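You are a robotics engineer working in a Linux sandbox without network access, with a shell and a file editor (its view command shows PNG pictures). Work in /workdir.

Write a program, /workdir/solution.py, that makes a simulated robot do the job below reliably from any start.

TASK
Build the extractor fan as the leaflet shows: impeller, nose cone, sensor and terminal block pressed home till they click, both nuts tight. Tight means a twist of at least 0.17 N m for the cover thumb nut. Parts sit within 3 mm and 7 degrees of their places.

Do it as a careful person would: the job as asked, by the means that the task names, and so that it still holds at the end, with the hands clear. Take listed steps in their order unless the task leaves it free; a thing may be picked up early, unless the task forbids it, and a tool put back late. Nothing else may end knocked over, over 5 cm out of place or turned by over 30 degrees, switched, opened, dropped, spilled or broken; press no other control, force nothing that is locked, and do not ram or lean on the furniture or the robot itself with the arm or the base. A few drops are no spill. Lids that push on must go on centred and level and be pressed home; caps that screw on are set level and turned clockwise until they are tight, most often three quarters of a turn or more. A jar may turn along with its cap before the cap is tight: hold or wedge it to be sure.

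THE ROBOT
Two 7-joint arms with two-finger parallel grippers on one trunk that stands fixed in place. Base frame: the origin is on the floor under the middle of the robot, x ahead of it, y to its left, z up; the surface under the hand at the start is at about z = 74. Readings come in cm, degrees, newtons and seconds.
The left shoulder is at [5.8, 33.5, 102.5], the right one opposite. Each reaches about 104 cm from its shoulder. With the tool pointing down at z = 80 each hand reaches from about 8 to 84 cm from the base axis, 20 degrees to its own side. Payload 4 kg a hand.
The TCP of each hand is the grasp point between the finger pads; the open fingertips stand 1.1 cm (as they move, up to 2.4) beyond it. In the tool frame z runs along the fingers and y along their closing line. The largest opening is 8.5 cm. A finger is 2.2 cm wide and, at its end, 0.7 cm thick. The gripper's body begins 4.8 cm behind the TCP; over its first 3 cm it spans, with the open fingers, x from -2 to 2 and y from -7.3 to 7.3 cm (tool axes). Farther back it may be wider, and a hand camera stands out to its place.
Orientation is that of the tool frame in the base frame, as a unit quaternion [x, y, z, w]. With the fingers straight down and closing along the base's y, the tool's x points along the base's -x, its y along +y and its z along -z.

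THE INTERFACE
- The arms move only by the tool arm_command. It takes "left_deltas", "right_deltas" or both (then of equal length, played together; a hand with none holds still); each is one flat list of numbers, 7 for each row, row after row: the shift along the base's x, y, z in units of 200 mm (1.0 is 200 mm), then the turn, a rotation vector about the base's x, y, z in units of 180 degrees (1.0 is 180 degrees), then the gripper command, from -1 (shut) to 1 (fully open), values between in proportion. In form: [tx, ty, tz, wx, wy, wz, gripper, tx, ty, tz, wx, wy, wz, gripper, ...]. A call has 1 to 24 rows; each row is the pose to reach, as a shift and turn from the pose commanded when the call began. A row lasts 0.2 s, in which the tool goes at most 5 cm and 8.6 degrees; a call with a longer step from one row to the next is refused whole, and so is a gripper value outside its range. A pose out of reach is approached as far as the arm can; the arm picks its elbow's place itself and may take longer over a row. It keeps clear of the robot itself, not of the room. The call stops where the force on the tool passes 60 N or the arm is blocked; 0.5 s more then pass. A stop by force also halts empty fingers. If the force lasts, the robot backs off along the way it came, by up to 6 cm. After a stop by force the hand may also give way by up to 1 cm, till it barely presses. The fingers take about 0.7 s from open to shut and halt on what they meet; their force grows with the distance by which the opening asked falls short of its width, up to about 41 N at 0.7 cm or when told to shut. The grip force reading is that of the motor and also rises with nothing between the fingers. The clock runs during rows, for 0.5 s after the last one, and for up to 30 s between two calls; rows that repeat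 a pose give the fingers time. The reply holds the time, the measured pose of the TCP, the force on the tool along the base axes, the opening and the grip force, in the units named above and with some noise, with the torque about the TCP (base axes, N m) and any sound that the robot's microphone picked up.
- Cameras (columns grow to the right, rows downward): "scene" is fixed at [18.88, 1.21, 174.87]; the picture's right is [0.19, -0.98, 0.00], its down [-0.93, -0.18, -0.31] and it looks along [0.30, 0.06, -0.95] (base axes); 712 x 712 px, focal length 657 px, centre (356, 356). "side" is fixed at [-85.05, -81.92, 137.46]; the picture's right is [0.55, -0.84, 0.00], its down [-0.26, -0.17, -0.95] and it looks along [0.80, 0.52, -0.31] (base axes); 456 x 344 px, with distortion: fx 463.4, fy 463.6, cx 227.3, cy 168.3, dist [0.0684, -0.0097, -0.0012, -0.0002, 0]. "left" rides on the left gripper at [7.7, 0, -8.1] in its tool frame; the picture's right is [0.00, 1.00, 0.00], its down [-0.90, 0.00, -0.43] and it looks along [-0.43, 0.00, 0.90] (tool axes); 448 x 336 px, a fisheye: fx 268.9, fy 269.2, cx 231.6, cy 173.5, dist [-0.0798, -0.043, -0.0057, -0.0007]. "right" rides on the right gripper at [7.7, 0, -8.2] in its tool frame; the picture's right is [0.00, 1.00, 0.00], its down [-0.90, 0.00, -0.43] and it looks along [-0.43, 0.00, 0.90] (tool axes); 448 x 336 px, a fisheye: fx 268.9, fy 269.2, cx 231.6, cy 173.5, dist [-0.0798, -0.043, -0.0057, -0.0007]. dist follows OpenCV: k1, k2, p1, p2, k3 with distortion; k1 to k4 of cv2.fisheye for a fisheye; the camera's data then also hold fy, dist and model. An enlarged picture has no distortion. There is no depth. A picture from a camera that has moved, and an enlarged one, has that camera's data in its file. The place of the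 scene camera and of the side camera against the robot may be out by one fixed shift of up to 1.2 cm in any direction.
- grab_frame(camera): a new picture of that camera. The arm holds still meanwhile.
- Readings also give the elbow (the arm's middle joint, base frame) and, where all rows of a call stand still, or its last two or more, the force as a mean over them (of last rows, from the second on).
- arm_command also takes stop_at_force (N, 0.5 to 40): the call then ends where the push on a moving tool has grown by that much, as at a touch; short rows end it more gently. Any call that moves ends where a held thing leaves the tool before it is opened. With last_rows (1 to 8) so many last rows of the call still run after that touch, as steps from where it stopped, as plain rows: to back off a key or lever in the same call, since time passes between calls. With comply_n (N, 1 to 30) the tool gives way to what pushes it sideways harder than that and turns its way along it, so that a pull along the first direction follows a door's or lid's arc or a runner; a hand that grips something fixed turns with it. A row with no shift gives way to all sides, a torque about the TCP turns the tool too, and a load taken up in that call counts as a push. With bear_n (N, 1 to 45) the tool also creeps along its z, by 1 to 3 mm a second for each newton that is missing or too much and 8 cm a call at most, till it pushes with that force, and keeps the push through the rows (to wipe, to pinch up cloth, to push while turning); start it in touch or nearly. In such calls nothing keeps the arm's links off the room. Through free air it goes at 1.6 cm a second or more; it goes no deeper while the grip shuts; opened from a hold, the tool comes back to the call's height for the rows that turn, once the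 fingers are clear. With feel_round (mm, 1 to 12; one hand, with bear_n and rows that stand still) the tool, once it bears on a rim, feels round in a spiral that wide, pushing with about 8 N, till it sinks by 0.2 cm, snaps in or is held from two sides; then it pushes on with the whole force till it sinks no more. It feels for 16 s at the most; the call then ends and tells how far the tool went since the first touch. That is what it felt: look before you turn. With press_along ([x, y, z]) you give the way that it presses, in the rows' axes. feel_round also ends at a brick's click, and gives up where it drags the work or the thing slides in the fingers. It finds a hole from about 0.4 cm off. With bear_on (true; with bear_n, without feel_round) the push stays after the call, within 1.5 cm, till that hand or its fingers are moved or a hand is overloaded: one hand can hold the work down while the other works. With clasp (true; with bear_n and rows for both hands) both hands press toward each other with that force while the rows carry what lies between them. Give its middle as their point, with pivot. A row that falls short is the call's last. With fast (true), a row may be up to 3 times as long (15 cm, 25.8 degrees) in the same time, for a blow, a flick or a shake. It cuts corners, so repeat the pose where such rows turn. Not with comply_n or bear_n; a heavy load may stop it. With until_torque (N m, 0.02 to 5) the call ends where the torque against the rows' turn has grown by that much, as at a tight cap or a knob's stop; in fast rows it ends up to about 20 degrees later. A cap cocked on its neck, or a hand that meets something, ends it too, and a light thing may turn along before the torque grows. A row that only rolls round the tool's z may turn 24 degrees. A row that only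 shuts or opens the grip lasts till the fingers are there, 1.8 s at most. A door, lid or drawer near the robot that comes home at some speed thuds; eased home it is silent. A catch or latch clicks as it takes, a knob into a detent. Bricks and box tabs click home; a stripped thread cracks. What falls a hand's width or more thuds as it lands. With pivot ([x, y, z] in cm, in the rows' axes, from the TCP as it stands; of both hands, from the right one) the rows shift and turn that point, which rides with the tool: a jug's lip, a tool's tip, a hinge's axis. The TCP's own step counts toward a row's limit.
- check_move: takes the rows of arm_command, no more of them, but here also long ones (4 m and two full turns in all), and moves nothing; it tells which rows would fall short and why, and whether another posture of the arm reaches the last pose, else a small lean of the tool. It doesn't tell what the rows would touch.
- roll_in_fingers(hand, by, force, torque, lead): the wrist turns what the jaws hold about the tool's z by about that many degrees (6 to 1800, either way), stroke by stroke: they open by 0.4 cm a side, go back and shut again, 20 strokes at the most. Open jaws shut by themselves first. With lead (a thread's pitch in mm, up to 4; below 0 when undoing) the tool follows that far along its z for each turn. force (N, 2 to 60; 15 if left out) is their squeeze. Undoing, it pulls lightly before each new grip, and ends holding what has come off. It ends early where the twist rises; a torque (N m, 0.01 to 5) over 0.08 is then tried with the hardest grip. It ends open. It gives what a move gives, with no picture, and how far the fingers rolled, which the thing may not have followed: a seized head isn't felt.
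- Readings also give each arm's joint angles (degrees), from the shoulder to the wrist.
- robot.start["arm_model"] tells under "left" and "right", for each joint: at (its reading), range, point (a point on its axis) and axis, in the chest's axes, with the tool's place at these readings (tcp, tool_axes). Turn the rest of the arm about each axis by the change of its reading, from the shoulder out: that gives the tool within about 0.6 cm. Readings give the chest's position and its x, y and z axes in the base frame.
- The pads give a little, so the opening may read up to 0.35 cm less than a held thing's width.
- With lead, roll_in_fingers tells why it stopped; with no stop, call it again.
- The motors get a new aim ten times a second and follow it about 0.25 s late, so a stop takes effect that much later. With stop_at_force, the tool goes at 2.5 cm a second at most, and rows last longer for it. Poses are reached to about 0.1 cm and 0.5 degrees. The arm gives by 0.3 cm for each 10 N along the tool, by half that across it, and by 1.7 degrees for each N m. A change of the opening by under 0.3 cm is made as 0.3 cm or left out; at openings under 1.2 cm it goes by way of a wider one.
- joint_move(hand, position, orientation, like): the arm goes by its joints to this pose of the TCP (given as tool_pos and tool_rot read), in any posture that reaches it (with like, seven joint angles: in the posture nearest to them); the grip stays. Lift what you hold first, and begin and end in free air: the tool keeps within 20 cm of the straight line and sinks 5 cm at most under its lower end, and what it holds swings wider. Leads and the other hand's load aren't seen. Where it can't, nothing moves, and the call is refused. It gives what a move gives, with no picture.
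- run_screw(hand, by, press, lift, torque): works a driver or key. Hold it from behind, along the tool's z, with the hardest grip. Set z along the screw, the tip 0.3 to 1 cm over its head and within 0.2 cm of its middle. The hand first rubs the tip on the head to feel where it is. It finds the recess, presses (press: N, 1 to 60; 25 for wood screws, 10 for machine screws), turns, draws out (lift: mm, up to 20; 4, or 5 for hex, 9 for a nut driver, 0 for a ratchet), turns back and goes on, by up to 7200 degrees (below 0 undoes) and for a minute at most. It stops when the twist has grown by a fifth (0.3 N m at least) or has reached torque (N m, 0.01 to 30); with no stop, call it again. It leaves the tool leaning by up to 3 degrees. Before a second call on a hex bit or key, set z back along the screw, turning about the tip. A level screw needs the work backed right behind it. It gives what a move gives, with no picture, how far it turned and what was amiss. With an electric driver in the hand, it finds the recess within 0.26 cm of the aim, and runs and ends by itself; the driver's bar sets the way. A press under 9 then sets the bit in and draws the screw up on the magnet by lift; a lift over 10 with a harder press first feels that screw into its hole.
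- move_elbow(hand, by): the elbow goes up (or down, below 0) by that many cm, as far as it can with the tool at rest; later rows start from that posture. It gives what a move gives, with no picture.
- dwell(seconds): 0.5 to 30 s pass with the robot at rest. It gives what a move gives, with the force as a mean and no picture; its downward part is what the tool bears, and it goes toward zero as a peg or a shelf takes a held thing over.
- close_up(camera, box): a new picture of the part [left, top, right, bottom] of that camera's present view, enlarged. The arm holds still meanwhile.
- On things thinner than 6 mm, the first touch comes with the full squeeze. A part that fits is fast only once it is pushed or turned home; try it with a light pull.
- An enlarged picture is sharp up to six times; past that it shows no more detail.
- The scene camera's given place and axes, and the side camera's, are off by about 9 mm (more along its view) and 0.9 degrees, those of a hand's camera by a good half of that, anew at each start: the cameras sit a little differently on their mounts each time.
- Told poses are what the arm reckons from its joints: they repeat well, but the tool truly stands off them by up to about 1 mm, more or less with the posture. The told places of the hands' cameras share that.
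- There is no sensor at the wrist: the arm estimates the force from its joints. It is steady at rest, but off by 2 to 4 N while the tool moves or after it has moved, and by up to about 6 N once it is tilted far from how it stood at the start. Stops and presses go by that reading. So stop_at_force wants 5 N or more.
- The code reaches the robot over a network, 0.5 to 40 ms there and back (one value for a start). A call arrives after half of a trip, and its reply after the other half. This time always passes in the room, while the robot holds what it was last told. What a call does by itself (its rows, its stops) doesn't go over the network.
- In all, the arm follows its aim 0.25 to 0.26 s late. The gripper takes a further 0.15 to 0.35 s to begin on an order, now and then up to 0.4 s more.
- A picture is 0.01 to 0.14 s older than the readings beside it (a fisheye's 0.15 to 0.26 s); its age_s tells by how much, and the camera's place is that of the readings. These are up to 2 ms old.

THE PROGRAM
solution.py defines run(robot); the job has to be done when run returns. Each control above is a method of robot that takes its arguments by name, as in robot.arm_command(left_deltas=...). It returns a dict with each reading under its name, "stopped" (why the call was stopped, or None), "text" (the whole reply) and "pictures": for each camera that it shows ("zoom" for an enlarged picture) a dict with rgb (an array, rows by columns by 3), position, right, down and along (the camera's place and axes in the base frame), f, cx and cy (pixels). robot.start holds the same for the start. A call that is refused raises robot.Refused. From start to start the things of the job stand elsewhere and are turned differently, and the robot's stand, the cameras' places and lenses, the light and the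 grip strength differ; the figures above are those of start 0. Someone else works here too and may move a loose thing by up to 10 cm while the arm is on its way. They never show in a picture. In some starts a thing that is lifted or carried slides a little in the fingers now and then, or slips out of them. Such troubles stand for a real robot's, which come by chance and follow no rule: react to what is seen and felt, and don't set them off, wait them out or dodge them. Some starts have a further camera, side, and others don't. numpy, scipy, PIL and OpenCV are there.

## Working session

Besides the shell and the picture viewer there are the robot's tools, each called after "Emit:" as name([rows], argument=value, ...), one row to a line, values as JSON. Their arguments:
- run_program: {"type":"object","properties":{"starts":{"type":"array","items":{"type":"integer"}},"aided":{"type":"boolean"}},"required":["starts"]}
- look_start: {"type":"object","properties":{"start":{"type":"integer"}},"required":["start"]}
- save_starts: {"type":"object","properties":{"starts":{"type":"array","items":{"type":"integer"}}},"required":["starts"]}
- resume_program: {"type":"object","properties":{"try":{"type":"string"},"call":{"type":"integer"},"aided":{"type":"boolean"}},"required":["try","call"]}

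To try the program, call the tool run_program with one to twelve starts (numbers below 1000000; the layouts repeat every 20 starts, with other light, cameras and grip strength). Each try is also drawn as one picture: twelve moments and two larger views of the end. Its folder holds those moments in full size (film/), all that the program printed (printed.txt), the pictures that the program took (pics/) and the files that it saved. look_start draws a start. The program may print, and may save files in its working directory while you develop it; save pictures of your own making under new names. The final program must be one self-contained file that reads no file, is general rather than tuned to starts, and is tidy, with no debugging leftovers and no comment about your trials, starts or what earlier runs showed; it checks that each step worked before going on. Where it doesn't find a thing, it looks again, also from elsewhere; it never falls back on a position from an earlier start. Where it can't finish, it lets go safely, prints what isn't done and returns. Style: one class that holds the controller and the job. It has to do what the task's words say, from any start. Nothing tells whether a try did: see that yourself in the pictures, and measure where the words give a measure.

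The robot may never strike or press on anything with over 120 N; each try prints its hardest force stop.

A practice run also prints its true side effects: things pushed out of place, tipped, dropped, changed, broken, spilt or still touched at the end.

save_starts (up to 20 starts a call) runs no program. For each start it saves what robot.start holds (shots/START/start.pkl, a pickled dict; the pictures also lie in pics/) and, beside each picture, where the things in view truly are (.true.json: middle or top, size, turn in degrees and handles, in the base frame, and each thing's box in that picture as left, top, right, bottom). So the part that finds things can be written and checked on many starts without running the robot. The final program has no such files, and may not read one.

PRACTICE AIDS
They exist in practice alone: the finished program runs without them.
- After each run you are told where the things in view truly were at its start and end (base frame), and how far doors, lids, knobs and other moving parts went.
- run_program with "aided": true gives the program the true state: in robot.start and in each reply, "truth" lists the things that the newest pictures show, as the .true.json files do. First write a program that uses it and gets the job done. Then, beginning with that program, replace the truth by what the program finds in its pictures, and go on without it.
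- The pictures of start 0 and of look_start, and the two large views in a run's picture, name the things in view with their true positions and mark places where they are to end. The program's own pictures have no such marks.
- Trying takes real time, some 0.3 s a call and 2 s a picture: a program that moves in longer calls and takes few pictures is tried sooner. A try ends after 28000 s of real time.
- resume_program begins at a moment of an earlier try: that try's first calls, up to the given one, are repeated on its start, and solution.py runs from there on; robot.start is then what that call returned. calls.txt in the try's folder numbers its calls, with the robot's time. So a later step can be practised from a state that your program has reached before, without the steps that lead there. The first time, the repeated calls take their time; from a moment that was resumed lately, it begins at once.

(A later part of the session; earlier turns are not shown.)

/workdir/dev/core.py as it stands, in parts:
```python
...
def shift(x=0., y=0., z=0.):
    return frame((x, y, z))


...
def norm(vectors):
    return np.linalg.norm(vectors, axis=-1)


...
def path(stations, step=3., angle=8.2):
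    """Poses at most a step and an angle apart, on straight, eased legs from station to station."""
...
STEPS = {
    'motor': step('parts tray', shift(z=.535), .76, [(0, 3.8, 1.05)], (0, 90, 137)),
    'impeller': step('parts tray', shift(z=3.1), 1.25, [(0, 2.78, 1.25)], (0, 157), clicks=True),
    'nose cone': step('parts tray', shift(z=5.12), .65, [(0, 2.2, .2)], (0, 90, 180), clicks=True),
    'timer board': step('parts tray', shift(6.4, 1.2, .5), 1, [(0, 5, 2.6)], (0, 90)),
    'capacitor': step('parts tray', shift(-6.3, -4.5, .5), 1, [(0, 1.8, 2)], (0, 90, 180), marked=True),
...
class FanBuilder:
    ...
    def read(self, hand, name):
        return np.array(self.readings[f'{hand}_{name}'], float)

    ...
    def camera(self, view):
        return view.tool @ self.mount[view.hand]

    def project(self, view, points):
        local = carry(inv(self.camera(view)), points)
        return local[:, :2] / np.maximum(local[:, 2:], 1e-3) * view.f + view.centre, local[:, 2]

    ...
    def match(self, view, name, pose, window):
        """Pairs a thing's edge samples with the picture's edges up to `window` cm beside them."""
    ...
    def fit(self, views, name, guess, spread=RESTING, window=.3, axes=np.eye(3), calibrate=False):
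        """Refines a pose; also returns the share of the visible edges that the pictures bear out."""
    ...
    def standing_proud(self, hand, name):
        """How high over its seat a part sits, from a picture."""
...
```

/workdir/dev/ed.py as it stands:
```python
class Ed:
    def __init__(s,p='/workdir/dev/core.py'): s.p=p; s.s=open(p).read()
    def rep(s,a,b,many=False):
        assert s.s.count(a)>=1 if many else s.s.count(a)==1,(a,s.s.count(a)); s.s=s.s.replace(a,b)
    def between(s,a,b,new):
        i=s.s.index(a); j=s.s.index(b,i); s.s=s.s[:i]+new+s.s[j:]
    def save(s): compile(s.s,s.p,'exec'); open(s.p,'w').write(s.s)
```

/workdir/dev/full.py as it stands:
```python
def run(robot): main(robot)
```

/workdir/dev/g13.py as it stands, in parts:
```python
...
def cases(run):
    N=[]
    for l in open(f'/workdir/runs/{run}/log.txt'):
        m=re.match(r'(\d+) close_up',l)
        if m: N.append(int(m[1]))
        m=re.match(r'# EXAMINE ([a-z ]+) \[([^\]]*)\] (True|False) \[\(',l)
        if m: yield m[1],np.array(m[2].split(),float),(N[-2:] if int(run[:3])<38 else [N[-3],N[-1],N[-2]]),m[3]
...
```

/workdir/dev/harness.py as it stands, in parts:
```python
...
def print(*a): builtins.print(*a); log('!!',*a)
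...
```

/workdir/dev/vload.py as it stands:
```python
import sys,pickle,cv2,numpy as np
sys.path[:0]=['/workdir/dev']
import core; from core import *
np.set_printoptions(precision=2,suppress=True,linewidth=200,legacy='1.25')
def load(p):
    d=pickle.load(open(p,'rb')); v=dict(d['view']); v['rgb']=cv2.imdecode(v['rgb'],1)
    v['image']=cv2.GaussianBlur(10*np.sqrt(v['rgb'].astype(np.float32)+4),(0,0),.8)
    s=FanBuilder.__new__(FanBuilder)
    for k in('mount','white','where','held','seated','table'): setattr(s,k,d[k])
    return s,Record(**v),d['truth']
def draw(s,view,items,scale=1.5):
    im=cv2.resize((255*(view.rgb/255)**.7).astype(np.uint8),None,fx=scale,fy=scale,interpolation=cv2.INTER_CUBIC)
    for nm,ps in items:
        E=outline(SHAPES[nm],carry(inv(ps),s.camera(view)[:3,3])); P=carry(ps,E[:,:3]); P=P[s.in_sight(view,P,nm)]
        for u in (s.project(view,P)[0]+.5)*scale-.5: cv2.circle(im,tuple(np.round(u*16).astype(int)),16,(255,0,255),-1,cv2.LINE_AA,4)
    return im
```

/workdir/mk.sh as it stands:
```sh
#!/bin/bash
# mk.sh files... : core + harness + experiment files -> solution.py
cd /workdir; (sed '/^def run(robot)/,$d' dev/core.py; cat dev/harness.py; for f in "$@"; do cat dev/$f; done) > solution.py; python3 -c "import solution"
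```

Emit:
run_program(starts=[100,101,102,103])

```text
start 100: the program ran to its end; ended at 1105 s after 437 calls; force stops 0; side effects: none; picture: runs/044_start100/film.png
truly, at the start (base frame, cm): fan back plate middle [41.8, 0.3, 78.1], turned -76.0 degrees; fan motor middle [35.1, 22.1, 76.3], turned -88.0 degrees; timer board middle [52.1, 22.8, 76.5], turned -88.0 degrees; capacitor middle [53.2, 26.5, 76.3], turned 18.0 degrees; fan cover middle [48.4, -25.7, 78.6], turned 172.0 degrees; impeller middle [34.6, 32.9, 75.7], turned -161.0 degrees; nose cone middle [41.4, 24.6, 75.1], turned 37.0 degrees; humidity sensor middle [43.0, 37.3, 75.0], turned -102.0 degrees; terminal block middle [49.9, 31.3, 75.0], turned 28.0 degrees; cover thumb nut middle [33.4, -16.5, 75.5], turned -1.0 degrees; cover thumb nut middle [31.8, -30.0, 75.5], turned -60.0 degrees; fan parts tray middle [44.4, 28.5, 74.7], turned -88.0 degrees; fan cover tray middle [44.3, -26.1, 74.6], turned -101.0 degrees; fan leaflet middle [78.0, 11.9, 87.3], turned -104.0 degrees
truly, at the end (base frame, cm): fan back plate middle [42.0, 0.1, 78.1], turned -76.0 degrees; fan motor middle [42.0, 0.0, 76.4], turned -81.0 degrees; timer board middle [44.7, -5.9, 76.6], turned -76.0 degrees; capacitor middle [36.1, 5.1, 76.4], turned 6.0 degrees; fan cover middle [42.0, 0.0, 78.7], turned -76.0 degrees; impeller middle [42.0, 0.0, 78.5], turned -169.0 degrees; nose cone middle [42.0, 0.0, 80.0], turned 42.0 degrees; humidity sensor middle [40.9, 6.4, 76.2], turned 105.0 degrees; terminal block middle [35.8, -1.5, 76.0], turned 104.0 degrees; cover thumb nut middle [46.6, 7.8, 82.4], turned 28.0 degrees; cover thumb nut middle [37.3, -7.7, 82.4], turned -7.0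 degrees; fan parts tray middle [44.4, 28.5, 74.7], turned -88.0 degrees; fan cover tray middle [44.3, -26.1, 74.6], turned -101.0 degrees
The fan is built.

start 101: the program ran to its end; ended at 1990 s after 874 calls; force stops 0; side effects: none; picture: runs/044_start101/film.png
truly, at the start (base frame, cm): fan back plate middle [50.8, 11.0, 78.1], turned -95.0 degrees; fan motor middle [43.3, 33.7, 76.3], turned -25.0 degrees; timer board middle [61.0, 31.6, 76.5], turned -90.0 degrees; capacitor middle [62.5, 39.3, 76.3], turned 84.0 degrees; fan cover middle [58.5, -13.8, 78.6], turned -91.0 degrees; impeller middle [49.1, 43.3, 75.7], turned 74.0 degrees; nose cone middle [53.6, 34.5, 75.1], turned 93.0 degrees; humidity sensor middle [60.9, 35.0, 75.0], turned -171.0 degrees; terminal block middle [64.5, 45.8, 75.0], turned 81.0 degrees; cover thumb nut middle [42.9, -12.6, 75.5], turned -32.0 degrees; cover thumb nut middle [42.1, -3.7, 75.5], turned 138.0 degrees; fan parts tray middle [53.6, 37.6, 74.7], turned -90.0 degrees; fan cover tray middle [55.0, -13.7, 74.6], turned -91.0 degrees
truly, at the end (base frame, cm): fan back plate middle [50.6, 10.7, 78.1], turned -98.0 degrees; fan motor middle [50.7, 10.7, 76.4], turned -26.0 degrees; timer board middle [50.9, 4.2, 76.6], turned -98.0 degrees; capacitor middle [47.1, 17.6, 76.4], turned -3.0 degrees; fan cover middle [50.6, 10.8, 78.7], turned -98.0 degrees; impeller middle [50.7, 10.7, 78.5], turned 44.0 degrees; nose cone middle [50.7, 10.7, 80.0], turned 83.0 degrees; humidity sensor middle [52.0, 17.0, 76.2], turned -98.0 degrees; terminal block middle [44.3, 11.6, 76.0], turned 82.0 degrees; cover thumb nut middle [43.4, 5.3, 82.4], turned 20.0 degrees; cover thumb nut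 middle [42.1, -3.7, 75.5], turned 138.0 degrees; fan parts tray middle [53.6, 37.6, 74.7], turned -90.0 degrees
Trouble: the first nut does not get tight.
Trouble: the first nut does not get tight.
Trouble: the first nut does not get tight.
Trouble: the first nut does not get tight.
Trouble: the first nut does not get tight.
Trouble: the first nut does not get tight.
Not done: first nut, second nut

start 102: the program ran to its end; ended at 1091 s after 443 calls; force stops 0; side effects: none; picture: runs/044_start102/film.png
truly, at the start (base frame, cm): fan back plate middle [46.6, -5.2, 78.1], turned -86.0 degrees; fan motor middle [40.7, 11.0, 76.3], turned -146.0 degrees; timer board middle [57.1, 12.2, 76.5], turned -89.0 degrees; capacitor middle [56.2, 23.2, 76.3], turned 101.0 degrees; fan cover middle [51.5, -38.9, 78.6], turned -92.0 degrees; impeller middle [41.3, 25.0, 75.7], turned 103.0 degrees; nose cone middle [50.2, 23.7, 75.1], turned -97.0 degrees; humidity sensor middle [58.5, 8.2, 75.0], turned -135.0 degrees; terminal block middle [51.0, 9.5, 75.0], turned 20.0 degrees; cover thumb nut middle [38.2, -33.9, 75.5], turned -92.0 degrees; cover thumb nut middle [36.4, -38.2, 75.5], turned 132.0 degrees; fan parts tray middle [49.5, 18.2, 74.7], turned -89.0 degrees; fan cover tray middle [48.0, -38.8, 74.6], turned -92.0 degrees; fan leaflet middle [75.7, -19.3, 87.3], turned -91.0 degrees
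truly, at the end (base frame, cm): fan back plate middle [46.6, -5.4, 78.1], turned -86.0 degrees; fan motor middle [46.7, -5.4, 76.4], turned -150.0 degrees; timer board middle [48.3, -11.7, 76.6], turned -86.0 degrees; capacitor middle [41.7, 0.5, 76.4], turned 78.0 degrees; fan cover middle [46.7, -5.4, 78.7], turned -86.0 degrees; impeller middle [46.7, -5.4, 78.5], turned 108.0 degrees; nose cone middle [46.7, -5.4, 80.0], turned -93.0 degrees; humidity sensor middle [46.7, 1.0, 76.2], turned -86.0 degrees; terminal block middle [40.3, -5.8, 76.0], turned 94.0 degrees; cover thumb nut middle [40.7, -12.2, 82.4], turned -44.0 degrees; cover thumb nut middle [52.6, 1.5, 82.4], turned 180.0 degrees; fan cover tray middle [48.0, -38.8, 74.6], turned -92.0 degrees; fan parts tray middle [49.5, 18.2, 74.7], turned -89.0 degrees
The fan is built.

start 103: the program ran to its end; ended at 1059 s after 422 calls; force stops 0; side effects: none; picture: runs/044_start103/film.png
truly, at the start (base frame, cm): fan back plate middle [53.2, -2.8, 78.1], turned -89.0 degrees; fan motor middle [45.5, 19.0, 76.3], turned -93.0 degrees; timer board middle [62.5, 18.1, 76.5], turned -93.0 degrees; capacitor middle [65.8, 23.4, 76.3], turned -31.0 degrees; fan cover middle [58.9, -33.5, 78.6], turned -85.0 degrees; impeller middle [51.0, 27.5, 75.7], turned -170.0 degrees; nose cone middle [55.4, 17.6, 75.1], turned 147.0 degrees; humidity sensor middle [65.5, 31.2, 75.0], turned -97.0 degrees; terminal block middle [65.1, 14.8, 75.0], turned 5.0 degrees; cover thumb nut middle [41.8, -28.6, 75.5], turned 116.0 degrees; cover thumb nut middle [46.1, -34.4, 75.5], turned 123.0 degrees; fan cover tray middle [55.5, -33.8, 74.6], turned -85.0 degrees; fan parts tray middle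 [55.3, 24.5, 74.7], turned -93.0 degrees
truly, at the end (base frame, cm): fan back plate middle [53.2, -2.8, 78.1], turned -89.0 degrees; fan motor middle [53.3, -2.8, 76.4], turned -88.0 degrees; timer board middle [54.6, -9.2, 76.6], turned -89.0 degrees; capacitor middle [48.6, 3.4, 76.4], turned -50.0 degrees; fan cover middle [53.2, -2.8, 78.7], turned -89.0 degrees; impeller middle [53.2, -2.8, 78.5], turned -167.0 degrees; nose cone middle [53.3, -2.8, 80.0], turned 147.0 degrees; humidity sensor middle [53.6, 3.6, 76.2], turned -89.0 degrees; terminal block middle [46.9, -2.9, 76.0], turned 91.0 degrees; cover thumb nut middle [59.5, 3.8, 82.4], turned 162.0 degrees; cover thumb nut middle [47.0, -9.3, 82.4], turned 175.0 degrees; fan cover tray middle [55.5, -33.8, 74.6], turned -85.0 degrees; fan parts tray middle [55.3, 24.5, 74.7], turned -93.0 degrees
The fan is built.
```

```bash
cd /workdir; ls runs/044_start101 | head; ls runs/044_start101/pics | tail -3; grep -n "roll" runs/044_start101/calls.txt | head -14 | cut -c1-420; grep -c roll runs/044_start101/calls.txt; grep -n "roll" runs/044_start100/calls.txt | cut -c1-300
```

```text
calls.txt
film
film.png
pics
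printed.txt
solution.py
925_zoom.png
926_zoom.json
926_zoom.png
342:342 687.6 s roll_in_fingers
352:352 764.4 s roll_in_fingers
362:362 807.2 s roll_in_fingers
371:371 827.2 s roll_in_fingers
380:380 846.4 s roll_in_fingers
389:389 865.1 s roll_in_fingers
398:398 883.2 s roll_in_fingers
407:407 901.6 s roll_in_fingers
436:436 984.2 s roll_in_fingers
445:445 1002.8 s roll_in_fingers
454:454 1021.1 s roll_in_fingers
463:463 1039.4 s roll_in_fingers
472:472 1057.7 s roll_in_fingers
481:481 1076.3 s roll_in_fingers
48
346:346 703.4 s roll_in_fingers
356:356 780.8 s roll_in_fingers
366:366 823.9 s roll_in_fingers
375:375 846.5 s roll_in_fingers
403:403 950.1 s roll_in_fingers
413:413 1027.4 s roll_in_fingers
423:423 1070.9 s roll_in_fingers
432:432 1092.1 s roll_in_fingers
```

```bash
cd /workdir; sed -n 358,392p runs/044_start101/calls.txt | tr '\n' ';'; echo; ls runs/044_start101/pics | grep png | sed -n '88,112p' | tr '\n' ' '; ./mk.sh full.py
```

```text
358 774.6 s close_up;359 774.7 s close_up;360 775.6 s arm_command;361 777.7 s arm_command;362 807.2 s roll_in_fingers;363 807.9 s arm_command;364 809.1 s arm_command;365 811.4 s arm_command;366 812.5 s dwell;367 812.5 s close_up;368 812.6 s close_up;369 813.5 s arm_command;370 815.6 s arm_command;371 827.2 s roll_in_fingers;372 828.4 s arm_command;373 829.6 s arm_command;374 830.3 s arm_command;375 831.4 s dwell;376 831.4 s close_up;377 831.5 s close_up;378 832.4 s arm_command;379 834.5 s arm_command;380 846.4 s roll_in_fingers;381 847.1 s arm_command;382 848.3 s arm_command;383 849.0 s arm_command;384 850.0 s dwell;385 850.1 s close_up;386 850.2 s close_up;387 851.0 s arm_command;388 853.2 s arm_command;389 865.1 s roll_in_fingers;390 865.8 s arm_command;391 867.0 s arm_command;392 867.7 s arm_command;
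422_zoom.png 423_zoom.png 432_zoom.png 433_zoom.png 441_zoom.png 442_zoom.png 450_zoom.png 451_zoom.png 462_zoom.png 465_zoom.png 468_zoom.png 471_zoom.png 474_zoom.png 477_zoom.png 481_zoom.png 482_zoom.png 490_zoom.png 491_zoom.png 499_zoom.png 500_zoom.png 509_zoom.png 510_zoom.png 518_zoom.png 519_zoom.png 527_zoom.png 
```

Emit:
run_program(starts=[101], aided=true)

```text
start 101: the program ran to its end; ended at 1507 s after 639 calls; force stops 0; side effects: none; picture: runs/045_start101/film.png
truly, at the start (base frame, cm): fan back plate middle [50.8, 11.0, 78.1], turned -95.0 degrees; fan motor middle [43.3, 33.7, 76.3], turned -25.0 degrees; timer board middle [61.0, 31.6, 76.5], turned -90.0 degrees; capacitor middle [62.5, 39.3, 76.3], turned 84.0 degrees; fan cover middle [58.5, -13.8, 78.6], turned -91.0 degrees; impeller middle [49.1, 43.3, 75.7], turned 74.0 degrees; nose cone middle [53.6, 34.5, 75.1], turned 93.0 degrees; humidity sensor middle [60.9, 35.0, 75.0], turned -171.0 degrees; terminal block middle [64.5, 45.8, 75.0], turned 81.0 degrees; cover thumb nut middle [42.9, -12.6, 75.5], turned -32.0 degrees; cover thumb nut middle [42.1, -3.7, 75.5], turned 138.0 degrees; fan parts tray middle [53.6, 37.6, 74.7], turned -90.0 degrees; fan cover tray middle [55.0, -13.7, 74.6], turned -91.0 degrees
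truly, at the end (base frame, cm): fan back plate middle [50.7, 11.0, 78.1], turned -95.0 degrees; fan motor middle [50.7, 11.0, 76.4], turned -24.0 degrees; timer board middle [51.3, 4.5, 76.6], turned -95.0 degrees; capacitor middle [46.8, 17.7, 76.4], turned 1.0 degrees; fan cover middle [50.7, 11.0, 78.7], turned -95.0 degrees; impeller middle [50.8, 11.0, 78.5], turned 32.0 degrees; nose cone middle [50.7, 11.0, 80.0], turned 99.0 degrees; humidity sensor middle [51.7, 17.3, 76.2], turned -94.0 degrees; terminal block middle [44.4, 11.5, 76.0], turned 85.0 degrees; cover thumb nut middle [43.8, 5.2, 82.4], turned 32.0 degrees; cover thumb nut middle [57.6, 16.8, 82.4], turned 70.0 degrees; fan parts tray middle [53.6, 37.6, 74.7], turned -90.0 degrees
Trouble: the first nut does not get tight.
Trouble: the second nut is not where it was.
The fan is built.
```

```bash
cd /workdir; awk '/MARK screw/{f=1} f' runs/045_start101/log.txt | grep -E 'roll_in|standing_proud|check_plate|!!|MARK|EXAM' | sed -E "s/ q=\[[^]]*\]//; s/'hand': //; s/, 'lead': 1.0//; s/ pos=\[[^]]*\]//; s/ F=\[[^]]*\]//" | head -60 | cut -c1-230
```

```text
# MARK screw 364 t 645.50 cpu 120.64
# fit[check_plate] cover 0.97 [-0.03 -0.02  0.  ] [-0.1  0.  -0.2] | err[ 0.06  0.1  -0.12] yaw=-95.0 tilt=0 foot=74.5
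# fit[standing_proud] first nut 0.81 [0.04 0.01 0.72] [-0.6  1.3 -6. ] | err[0.07 0.1  0.03] yaw=-20.0 tilt=0 foot=81.9
# fit[standing_proud] first nut 0.82 [0.04 0.02 0.13] [-0.7  1.4 -5.7] | err[0.07 0.11 0.04] yaw=-20.0 tilt=0 foot=81.9
371 roll_in_fingers {'right', 'by': 900, 'force': 20, 'torque': 0.08} t=716.0 T=[0.33, 0.49, 0.08] w=3.77 g=0.1 || fingers rolled: 900.0 strokes: 6
# fit[check_plate] cover 0.98 [-0.04 -0.03  0.01] [-0.1  0.  -0.1] | err[ 0.12  0.07 -0.12] yaw=-95.0 tilt=0 foot=74.5
# fit[standing_proud] first nut 0.82 [0.03 0.01 0.48] [-0.3  1.3 -4.8] | err[0.11 0.08 0.08] yaw=160.0 tilt=0 foot=81.6
# fit[standing_proud] first nut 0.85 [ 0.03  0.02 -0.11] [-0.5  1.3 -4.9] | err[0.11 0.08 0.1 ] yaw=160.0 tilt=0 foot=81.6
381 roll_in_fingers {'right', 'by': 900, 'force': 20, 'torque': 0.08} t=793.2 T=[0.15, 0.03, -0.1] w=3.77 g=0.0 || fingers rolled: 900.0 strokes: 6
# fit[check_plate] cover 0.97 [-0.01 -0.03  0.  ] [-0.1  0.   0. ] | err[ 0.1   0.04 -0.12] yaw=-95.0 tilt=0 foot=74.5
# fit[standing_proud] first nut 0.85 [0.03 0.02 0.21] [-0.5  1.2 -4.8] | err[0.09 0.14 0.02] yaw=-20.0 tilt=0 foot=81.4
# fit[standing_proud] first nut 0.85 [ 0.03  0.02 -0.37] [-0.7  1.2 -4.7] | err[0.1  0.15 0.03] yaw=-20.0 tilt=0 foot=81.4
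391 roll_in_fingers {'right', 'by': 900, 'force': 20, 'torque': 0.08} t=836.3 T=[0.32, 0.12, -0.01] w=3.77 g=0.0 || fingers rolled: 284.0 strokes: 4 stopped: the twist at the wrist rose to the torque asked for
# fit[check_plate] cover 0.97 [-0.03  0.08  0.  ] [-0.   0.  -0.3] | err[ 0.06  0.01 -0.12] yaw=-95.0 tilt=0 foot=74.5
# fit[standing_proud] first nut 0.81 [0.04 0.02 0.16] [-0.8  1.3 -3.7] | err[0.13 0.17 0.07] yaw=49.0 tilt=0 foot=81.3
# fit[standing_proud] first nut 0.81 [ 0.04  0.02 -0.43] [-1.   1.4 -3.6] | err[0.13 0.17 0.08] yaw=49.0 tilt=0 foot=81.3
400 roll_in_fingers {'right', 'by': 900, 'force': 20, 'torque': 0.08} t=856.7 T=[0.21, -0.12, -0.03] w=3.65 g=0.0 || fingers rolled: 0.0 strokes: 2 stopped: the twist at the wrist rose to the torque asked for
# fit[check_plate] cover 0.97 [0.01 0.02 0.  ] [-0.  0. -0.] | err[ 0.07  0.03 -0.12] yaw=-95.0 tilt=0 foot=74.5
# fit[standing_proud] first nut 0.87 [0.04 0.01 0.17] [-0.5  1.4 -4.4] | err[0.14 0.18 0.07] yaw=48.0 tilt=0 foot=81.3
# fit[standing_proud] first nut 0.88 [ 0.04  0.01 -0.44] [-0.5  1.4 -4.1] | err[0.14 0.18 0.07] yaw=48.0 tilt=0 foot=81.3
409 roll_in_fingers {'right', 'by': 900, 'force': 20, 'torque': 0.08} t=875.7 T=[0.07, 0.22, 0.11] w=3.65 g=0.1 || fingers rolled: 0.0 strokes: 2 stopped: the twist at the wrist rose to the torque asked for
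# fit[check_plate] cover 0.98 [ 0.01 -0.01  0.  ] [-0.   0.   0.1] | err[ 0.08  0.02 -0.12] yaw=-95.0 tilt=0 foot=74.5
# fit[standing_proud] first nut 0.85 [0.03 0.02 0.15] [-0.7  1.6 -2.8] | err[0.14 0.16 0.06] yaw=46.0 tilt=0 foot=81.3
# fit[standing_proud] first nut 0.85 [ 0.03  0.02 -0.44] [-0.7  1.6 -2.6] | err[0.14 0.16 0.06] yaw=46.0 tilt=0 foot=81.3
418 roll_in_fingers {'right', 'by': 900, 'force': 20, 'torque': 0.08} t=894.9 T=[0.18, 0.08, 0.14] w=3.71 g=0.1 || fingers rolled: 1.0 strokes: 2 stopped: the twist at the wrist rose to the torque asked for
# fit[check_plate] cover 0.97 [-0. -0.  0.] [-0.1  0.  -0. ] | err[ 0.08  0.01 -0.12] yaw=-95.0 tilt=0 foot=74.5
# fit[standing_proud] first nut 0.84 [0.03 0.02 0.16] [-0.6  1.5 -3.5] | err[0.14 0.16 0.06] yaw=45.0 tilt=0 foot=81.3
# fit[standing_proud] first nut 0.82 [ 0.03  0.02 -0.44] [-0.7  1.4 -3. ] | err[0.14 0.16 0.07] yaw=45.0 tilt=0 foot=81.3
427 roll_in_fingers {'right', 'by': 900, 'force': 20, 'torque': 0.08} t=913.7 T=[0.17, 0.37, 0.1] w=3.71 g=0.0 || fingers rolled: 0.0 strokes: 2 stopped: the twist at the wrist rose to the torque asked for
# fit[check_plate] cover 0.98 [ 0.04 -0.    0.  ] [-0.   0.   0.1] | err[ 0.12  0.   -0.12] yaw=-95.0 tilt=0 foot=74.5
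# fit[standing_proud] first nut 0.88 [0.03 0.02 0.16] [-0.8  1.5 -2.6] | err[0.09 0.14 0.06] yaw=45.0 tilt=0 foot=81.3
# fit[standing_proud] first nut 0.87 [ 0.03  0.02 -0.44] [-0.8  1.6 -2.8] | err[0.09 0.14 0.06] yaw=45.0 tilt=0 foot=81.3
436 roll_in_fingers {'right', 'by': 900, 'force': 20, 'torque': 0.08} t=932.2 T=[-0.13, 0.23, -0.1] w=3.71 g=0.0 || fingers rolled: 1.0 strokes: 2 stopped: the twist at the wrist rose to the torque asked for
!! Trouble: the first nut does not get tight.
# MARK install first nut 447 t 955.20 cpu 133.68
# EXAMINE first nut [43.84  5.15 82.29] True [(0.78, 0)] rest [(0.79, 1.0)] | err[ 0.07  0.03 -0.1 ] yaw=45.0 tilt=0 foot=81.3 my tilt 0
# MARK screw 460 t 996.20 cpu 158.83
# fit[check_plate] cover 0.98 [0.02 0.04 0.  ] [-0.   0.  -0.1] | err[ 0.1  -0.01 -0.12] yaw=-95.0 tilt=0 foot=74.5
# fit[standing_proud] first nut 0.85 [0.04 0.02 0.16] [-0.7  1.3 -4.5] | err[0.09 0.12 0.06] yaw=45.0 tilt=0 foot=81.3
# fit[standing_proud] first nut 0.82 [ 0.04  0.02 -0.43] [-0.9  1.3 -4.3] | err[0.09 0.12 0.07] yaw=45.0 tilt=0 foot=81.3
467 roll_in_fingers {'right', 'by': 900, 'force': 20, 'torque': 0.08} t=1014.7 T=[0.19, 0.44, -0.02] w=3.77 g=0.0 || fingers rolled: 0.0 strokes: 2 stopped: the twist at the wrist rose to the torque asked for
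# fit[check_plate] cover 0.98 [0.   0.   0.01] [-0.1  0.  -0.1] | err[ 0.1  -0.01 -0.12] yaw=-95.0 tilt=0 foot=74.5
# fit[standing_proud] first nut 0.85 [0.03 0.02 0.17] [-0.5  1.5 -4.3] | err[0.07 0.13 0.07] yaw=44.0 tilt=0 foot=81.3
# fit[standing_proud] first nut 0.87 [ 0.03  0.02 -0.43] [-0.6  1.6 -3.8] | err[0.07 0.13 0.08] yaw=44.0 tilt=0 foot=81.3
476 roll_in_fingers {'right', 'by': 900, 'force': 20, 'torque': 0.08} t=1032.7 T=[-0.18, 0.06, -0.04] w=3.77 g=0.1 || fingers rolled: 0.0 strokes: 2 stopped: the twist at the wrist rose to the torque asked for
# fit[check_plate] cover 0.97 [-0.  0.  0.] [-0.   0.   0.1] | err[ 0.1   0.09 -0.12] yaw=-95.0 tilt=0 foot=74.5
# fit[standing_proud] first nut 0.85 [0.03 0.02 0.15] [-0.7  1.4 -4.6] | err[0.07 0.12 0.05] yaw=43.0 tilt=0 foot=81.3
# fit[standing_proud] first nut 0.88 [ 0.03  0.02 -0.46] [-0.6  1.2 -3.7] | err[0.07 0.12 0.04] yaw=43.0 tilt=0 foot=81.3
485 roll_in_fingers {'right', 'by': 60, 'force': 40, 'torque': 0.3} t=1053.0 T=[0.14, 0.14, 0.01] w=3.71 g=0.1 || fingers rolled: 2.0 strokes: 2 stopped: the twist at the wrist rose to the torque asked for
# MARK install second nut 490 t 1057.70 cpu 159.44
!! Trouble: the second nut is not where it was.
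# MARK install second nut 502 t 1085.30 cpu 168.90
# EXAMINE second nut [57.73 16.77 82.29] False [(0.42, 0)] rest [(0.05, 0.59)]
# EXAMINE second nut [48.44 -6.07 75.4 ] True [(0.69, 0)] rest [(0.64, -0.0)] | err[ 0.05  0.07 -0.17] yaw=133.0 tilt=90 foot=74.0 my tilt 90
# EXAMINE second nut [ 40.04 -18.57  75.12] False [(0.29, 0)] rest [(0.19, 0.59)]
# EXAMINE second nut [50.39 -5.15 75.52] True [(0.78, 0)] rest [(0.69, 0.0)] | err[ 0.06  0.06 -0.1 ] yaw=133.0 tilt=90 foot=74.0 my tilt 91
# MARK insert 581 t 1251.40 cpu 233.65
# fit[check_plate] cover 0.96 [ 0.01 -0.03  0.  ] [ 0.1 -0.1  0. ] | err[ 0.08  0.05 -0.12] yaw=-95.0 tilt=0 foot=74.5
# MARK screw 592 t 1268.00 cpu 234.02
# fit[check_plate] cover 0.91 [-0.11 -0.15  0.  ] [ 0.1 -0.   0.6] | err[-0.02 -0.2   0.02] yaw=-95.0 tilt=0 foot=74.5
```

```bash
cd /workdir; cat > dev/st1.py <<'E'
import re,glob,sys,numpy as np,collections
P=collections.defaultdict(list)
for f in sorted(glob.glob('/workdir/runs/0*/log.txt')):
    if int(f.split('/')[3][:3])<28: continue
    L=open(f).read().split('\n'); 
    for i,l in enumerate(L[:-1]):
        m=[re.match(r'# fit\[standing_proud\] ([a-z ]+) ([\d.]+) \[([^\]]*)\].*err\[([^\]]*)\].*foot=([\d.]+)',x) for x in L[i:i+2]]
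        if all(m):
            k=int(float(m[1][2])>float(m[0][2])); z=float(m[k][3].split()[2])+.6*k
            P[(m[0][1].replace('first ','').replace('second ',''),m[0][5])].append((z,float(m[k][2]),f.split('/')[3]))
for k in sorted(P):
    a=np.array([x[:2] for x in P[k]]); print(k,len(a),'z min/med/max',a[:,0].min().round(2),np.median(a[:,0]).round(2),a[:,0].max().round(2),'share min',a[:,1].min(),max(P[k])[2])
E
python3 dev/st1.py; grep -h "^# mount" runs/02[89]*/log.txt runs/03*/log.txt runs/04*/log.txt | awk '{for(i=1;i<=NF;i++) if($i=="table") print $(i+1)}' | sort -n | tr '\n' ' '; grep -n "second nut" runs/045_start101/log.txt | head -8 | cut -c1-170
```

```text
('capacitor', '74.5') 14 z min/med/max -0.05 -0.02 0.04 share min 0.87 033_start12
('cover', '74.5') 14 z min/med/max 0.05 0.07 0.11 share min 0.93 033_start13
('impeller', '77.2') 5 z min/med/max 0.01 0.07 0.13 share min 0.65 033_start13
('motor', '74.5') 23 z min/med/max -0.09 -0.04 0.03 share min 0.84 033_start13
('nut', '81.2') 1 z min/med/max -0.26 -0.26 -0.26 share min 0.6 033_start13
('nut', '81.3') 35 z min/med/max -0.16 0.04 0.17 share min 0.65 045_start101
('nut', '81.4') 28 z min/med/max -0.08 0.09 0.23 share min 0.59 034_start16
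('nut', '81.6') 28 z min/med/max 0.15 0.34 0.49 share min 0.59 045_start101
('nut', '81.9') 28 z min/med/max 0.4 0.6 0.73 share min 0.61 045_start101
('timer board', '74.5') 14 z min/med/max -0.16 -0.11 -0.06 share min 0.95 045_start101
73.89 73.92 73.93 73.93 73.93 73.94 73.94 73.94 73.95 73.95 73.97 73.97 73.97 73.97 73.97 73.97 73.97 73.98 73.99 74.00 74.00 74.00 74.00 74.01 74.02 74.03 74.03 74.03 74.04 74.04 74.04 74.04 74.04 74.04 74.05 74.05 74.05 74.05 74.06 74.06 74.06 74.07 74.07 74.07 74.07 74.11 80:# scan[<genexpr>] second nut [0.74 0.36 0.31] | err[-0.01  0.07 -0.1 ] yaw=138.0 tilt=3 foot=74.3
81:# fit[take_stock] second nut 0.68 [ 0.14 -0.13  0.  ] [0.  0.  0.9] | err[ 0.13 -0.05 -0.1 ] yaw=138.0 tilt=3 foot=74.3
644:# scan[<genexpr>] second nut [0.78 0.3  0.29] | err[ 0.07 -0.02 -0.1 ] yaw=138.0 tilt=3 foot=74.3
645:# fit[take_stock] second nut 0.69 [ 0.07 -0.05  0.  ] [-0.   0.  -2.6] | err[ 0.14 -0.07 -0.1 ] yaw=138.0 tilt=3 foot=74.3
847:# MARK install second nut 490 t 1057.70 cpu 159.44
848:# choose present right second nut seating_grasps 2.52 open 3.90 hd 132 lean 12 strain 0.00
849:# choose pick right second nut seating_grasps 2.52 open 3.90 hd 132 lean 12 strain 0.00
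853:# fit[pick] second nut LOST 0.38 | err[-6.16  2.53 -0.3 ] yaw=133.0 tilt=90 foot=74.0
```

```bash
cd /workdir; cat > dev/st2.py <<'E'
import re,glob,sys,numpy as np,collections
P=collections.defaultdict(list); lo=int(sys.argv[1]); skip=set(map(int,sys.argv[2:]))
for f in sorted(glob.glob('/workdir/runs/0*/log.txt')):
    r=f.split('/')[3]
    if int(r[:3])<lo or int(r[:3]) in skip: continue
    for l in open(f):
        m=re.match(r'# fit\[(pick|check_plate|check_load|find_top|calibrate)\] ([a-z ]+) (LOST )?([\d.]+)',l)
        if m: P[m[1],m[2].replace('first ','').replace('second ','')].append((float(m[4]),r))
        m=re.match(r'# scan\[(find_plate|find_tray|look_again)\] ([a-z ]+) \[([\d.]+)',l)
        if m: P[m[1],m[2]].append((float(m[3]),r))
        m=re.match(r'# marks ([\d.]+)',l)
        if m: P['marks','hi' if float(m[1])>.12 else 'lo'].append((float(m[1])*(1 if float(m[1])>.12 else -1),r))
for k in sorted(P):
    a=sorted(P[k]); print(*k,len(a),'med',a[len(a)//2][0],'low',*[f'{x}({r[1:3]}/{r[9:]})' for x,r in a[:4]])
E
python3 dev/st2.py 33 35 36 37 38 39 40 41 42 43
```

```text
calibrate plate 18 med 0.84 low 0.78(33/15) 0.82(33/12) 0.83(34/16) 0.83(34/16)
check_load capacitor 8 med 0.9 low 0.77(33/13) 0.81(34/18) 0.86(33/12) 0.9(33/14)
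check_load cover 8 med 0.95 low 0.65(33/13) 0.89(33/14) 0.93(33/15) 0.95(34/19)
check_load impeller 8 med 0.82 low 0.76(45/101) 0.79(33/12) 0.79(33/14) 0.8(33/13)
check_load motor 8 med 0.86 low 0.81(33/14) 0.83(34/18) 0.85(34/16) 0.85(34/19)
check_load nose cone 8 med 0.83 low 0.7(33/15) 0.74(34/19) 0.82(34/18) 0.82(45/101)
check_load nut 25 med 0.72 low 0.48(33/13) 0.5(33/14) 0.53(33/13) 0.55(33/14)
check_load sensor 8 med 0.86 low 0.74(34/18) 0.78(45/101) 0.79(34/19) 0.81(33/14)
check_load terminal block 8 med 0.85 low 0.68(33/14) 0.71(34/16) 0.73(33/12) 0.8(45/101)
check_load timer board 9 med 0.85 low 0.45(34/19) 0.72(34/19) 0.82(34/18) 0.83(33/12)
check_plate cover 66 med 0.97 low 0.43(33/13) 0.49(33/13) 0.51(33/13) 0.51(33/13)
check_plate plate 40 med 0.78 low 0.64(33/12) 0.7(45/101) 0.71(33/12) 0.71(33/13)
find_plate cover 4 med 0.87 low 0.84(33/15) 0.87(33/13) 0.87(45/101) 0.87(45/101)
find_plate plate 24 med 0.7 low 0.6(33/13) 0.61(33/15) 0.65(33/12) 0.65(33/13)
find_top capacitor 1 med 0.95 low 0.95(45/101)
find_top sensor 3 med 0.95 low 0.93(45/101) 0.95(45/101) 0.96(45/101)
find_top terminal block 5 med 1.0 low 0.95(45/101) 0.96(45/101) 1.0(45/101) 1.0(45/101)
find_tray parts tray 26 med 0.97 low 0.91(34/17) 0.94(34/18) 0.94(34/19) 0.95(33/14)
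look_again cover tray 2 med 0.99 low 0.97(45/101) 0.99(45/101)
marks hi 50 med 0.55 low 0.24(33/12) 0.24(34/18) 0.25(33/13) 0.25(33/14)
marks lo 18 med -0.0 low -0.0(33/12) -0.0(33/13) -0.0(33/13) -0.0(33/14)
pick capacitor 9 med 0.83 low 0.74(33/13) 0.78(33/12) 0.79(34/18) 0.8(33/15)
pick cover 9 med 0.95 low 0.52(33/13) 0.87(33/14) 0.91(33/15) 0.95(33/12)
pick impeller 9 med 0.87 low 0.81(33/12) 0.82(34/18) 0.85(33/13) 0.87(33/14)
pick motor 10 med 0.9 low 0.84(34/18) 0.86(34/17) 0.87(33/15) 0.88(34/16)
pick nose cone 9 med 0.87 low 0.8(33/15) 0.84(33/14) 0.84(34/19) 0.85(33/12)
pick nut 25 med 0.73 low 0.38(45/101) 0.59(33/14) 0.6(33/13) 0.63(33/12)
pick sensor 21 med 0.83 low 0.69(34/19) 0.74(33/15) 0.76(34/16) 0.77(33/14)
pick terminal block 25 med 0.85 low 0.5(34/19) 0.74(34/18) 0.74(34/18) 0.74(45/101)
pick timer board 9 med 0.85 low 0.76(34/16) 0.82(34/18) 0.83(33/12) 0.85(33/14)
```

```bash
cd /workdir; grep -h "LOST" runs/03[3-9]*/log.txt runs/04*/log.txt | cut -c1-110 | sort | uniq | head -20; cat > dev/g19.py <<'E'
"""per-edge-group match rates of the nut"""
from vload import *
import re,glob,collections
S=collections.defaultdict(lambda:collections.defaultdict(list)); cases=[]
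for f in sorted(glob.glob('/workdir/runs/0*/log.txt')):
    r=f.split('/')[3]
    if int(r[:3]) not in(28,33,34,45): continue
    n=None
    for l in open(f):
        m=re.match(r'(\d+) close_up',l)
        if m: n=int(m[1])
        m=re.match(r'# fit\[(pick|check_load|standing_proud)\] (\w+ nut) ([\d.]+)',l)
        if m and (r,n) not in [c[:2] for c in cases]: cases.append((r,n,m[1],m[2],float(m[3])))
out=[]
for r,n,who,name,sh in cases:
    try: s,v,T=load(f'/workdir/runs/{r}/view{n:04d}.pkl')
    except Exception as e: continue
    l=s.held[v.hand]
    if l: g=v.tool@l.pose
    else:
        c=s.camera(v); t=min(T['nuts'],key=lambda t:norm(s.project(v,np.array([t['centre']]))[0][0]-224)); g=shift(*np.subtract(t['centre'],(0,0,1.075))); 
        if t['tilt']>5: continue
        s.where.pop(name,None)
    p,sh2=s.fit([v],name,g,(1,1,.05,1,1,10),.4)
    out.append((r,n,who+('H' if v.opening<3 else ''),name,p,sh2))
pickle.dump(out,open('/tmp/nuts.pkl','wb')); print(len(out))
E
cd dev; OMP_NUM_THREADS=1 python3 g19.py; python3 - <<'E'
import sys; sys.path[:0]=['/workdir/dev']
from vload import *
from PIL import Image
out=pickle.load(open('/tmp/nuts.pkl','rb')); ims=[]
for who in('pick','pickH','standing_proud'):
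    L=sorted([o for o in out if o[2]==who or who=='pickH' and o[2]=='check_loadH'],key=lambda o:o[-1]); print(who,len(L),[round(o[-1],2) for o in L[:8]],[(o[0],o[1]) for o in L[:3]])
    row=[]
    for r,n,_,name,p,sh in L[:3]+L[-1:]:
        s,v,T=load(f'/workdir/runs/{r}/view{n:04d}.pkl'); s.where.pop(name,None); row.append(cv2.resize(draw(s,v,[(name,p)],1.5)[86:586,86:586],(375,375),interpolation=cv2.INTER_AREA))
    ims.append(np.hstack(row))
Image.fromarray(np.vstack(ims)).save('/tmp/m.png')
E
```

```text
# fit[pick] first nut LOST 0.22 | err[-5.93  6.08 -0.05] yaw=118.0 tilt=180 foot=74.4
# fit[pick] motor LOST 0.32 | err[ 2.23 -0.73  3.7 ] yaw=95.0 tilt=138 foot=73.3
# fit[pick] motor LOST 0.55 | err[0.55 0.81 1.18] yaw=95.0 tilt=138 foot=73.3
# fit[pick] nose cone LOST 0.17 | err[-21.68  18.31  -1.49] yaw=84.0 tilt=140 foot=76.8
# fit[pick] nose cone LOST 0.25 | err[-21.69  18.25  -1.46] yaw=84.0 tilt=140 foot=76.8
# fit[pick] nose cone LOST 0.43 | err[-19.5   12.72  -2.2 ] yaw=84.0 tilt=140 foot=76.8
# fit[pick] nose cone LOST 0.51 | err[ 9.42 19.03 -1.93] yaw=149.0 tilt=102 foot=77.2
# fit[pick] second nut LOST 0.38 | err[-6.16  2.53 -0.3 ] yaw=133.0 tilt=90 foot=74.0
166
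pick 2 [0.8, 0.9] [('045_start101', 574), ('045_start101', 344)]
pickH 61 [0.71, 0.75, 0.78, 0.78, 0.79, 0.79, 0.79, 0.8] [('034_start19', 396), ('034_start18', 422), ('045_start101', 585)]
standing_proud 103 [0.66, 0.67, 0.69, 0.69, 0.69, 0.7, 0.71, 0.71] [('028_start11', 449), ('028_start11', 440), ('028_start11', 430)]Traceback (most recent call last):
  File "<stdin>", line 11, in <module>
    return _nx.concatenate(arrs, 0, dtype=dtype, casting=casting)
           ~~~~~~~~~~~~~~~^^^^^^^^^^^^^^^^^^^^^^^^^^^^^^^^^^^^^^^
ValueError: all the input array dimensions except for the concatenation axis must match exactly, but along dimension 1, the array at index 0 has size 1125 and the array at index 1 has size 1500
```

View /tmp/m.png

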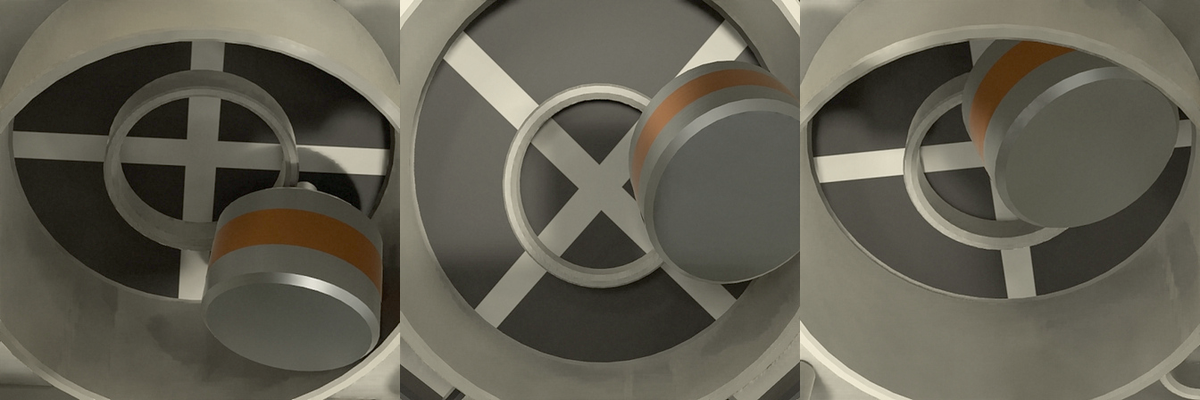

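```bash
cd /workdir/dev; python3 - <<'E'
from ed import Ed
e=Ed()
e.rep("down = resists and gap < .15","down = resists and gap < STEPS[name].thread / 2")
e.rep("proud = self.standing_proud(hand, name) > .22","proud = self.standing_proud(hand, name) > (.3 if attempt else .22)")
e.save()
E
cd ..; cp dev/core.py dev/core_v10.py; ./mk.sh full.py
```

```text
(no output)
```

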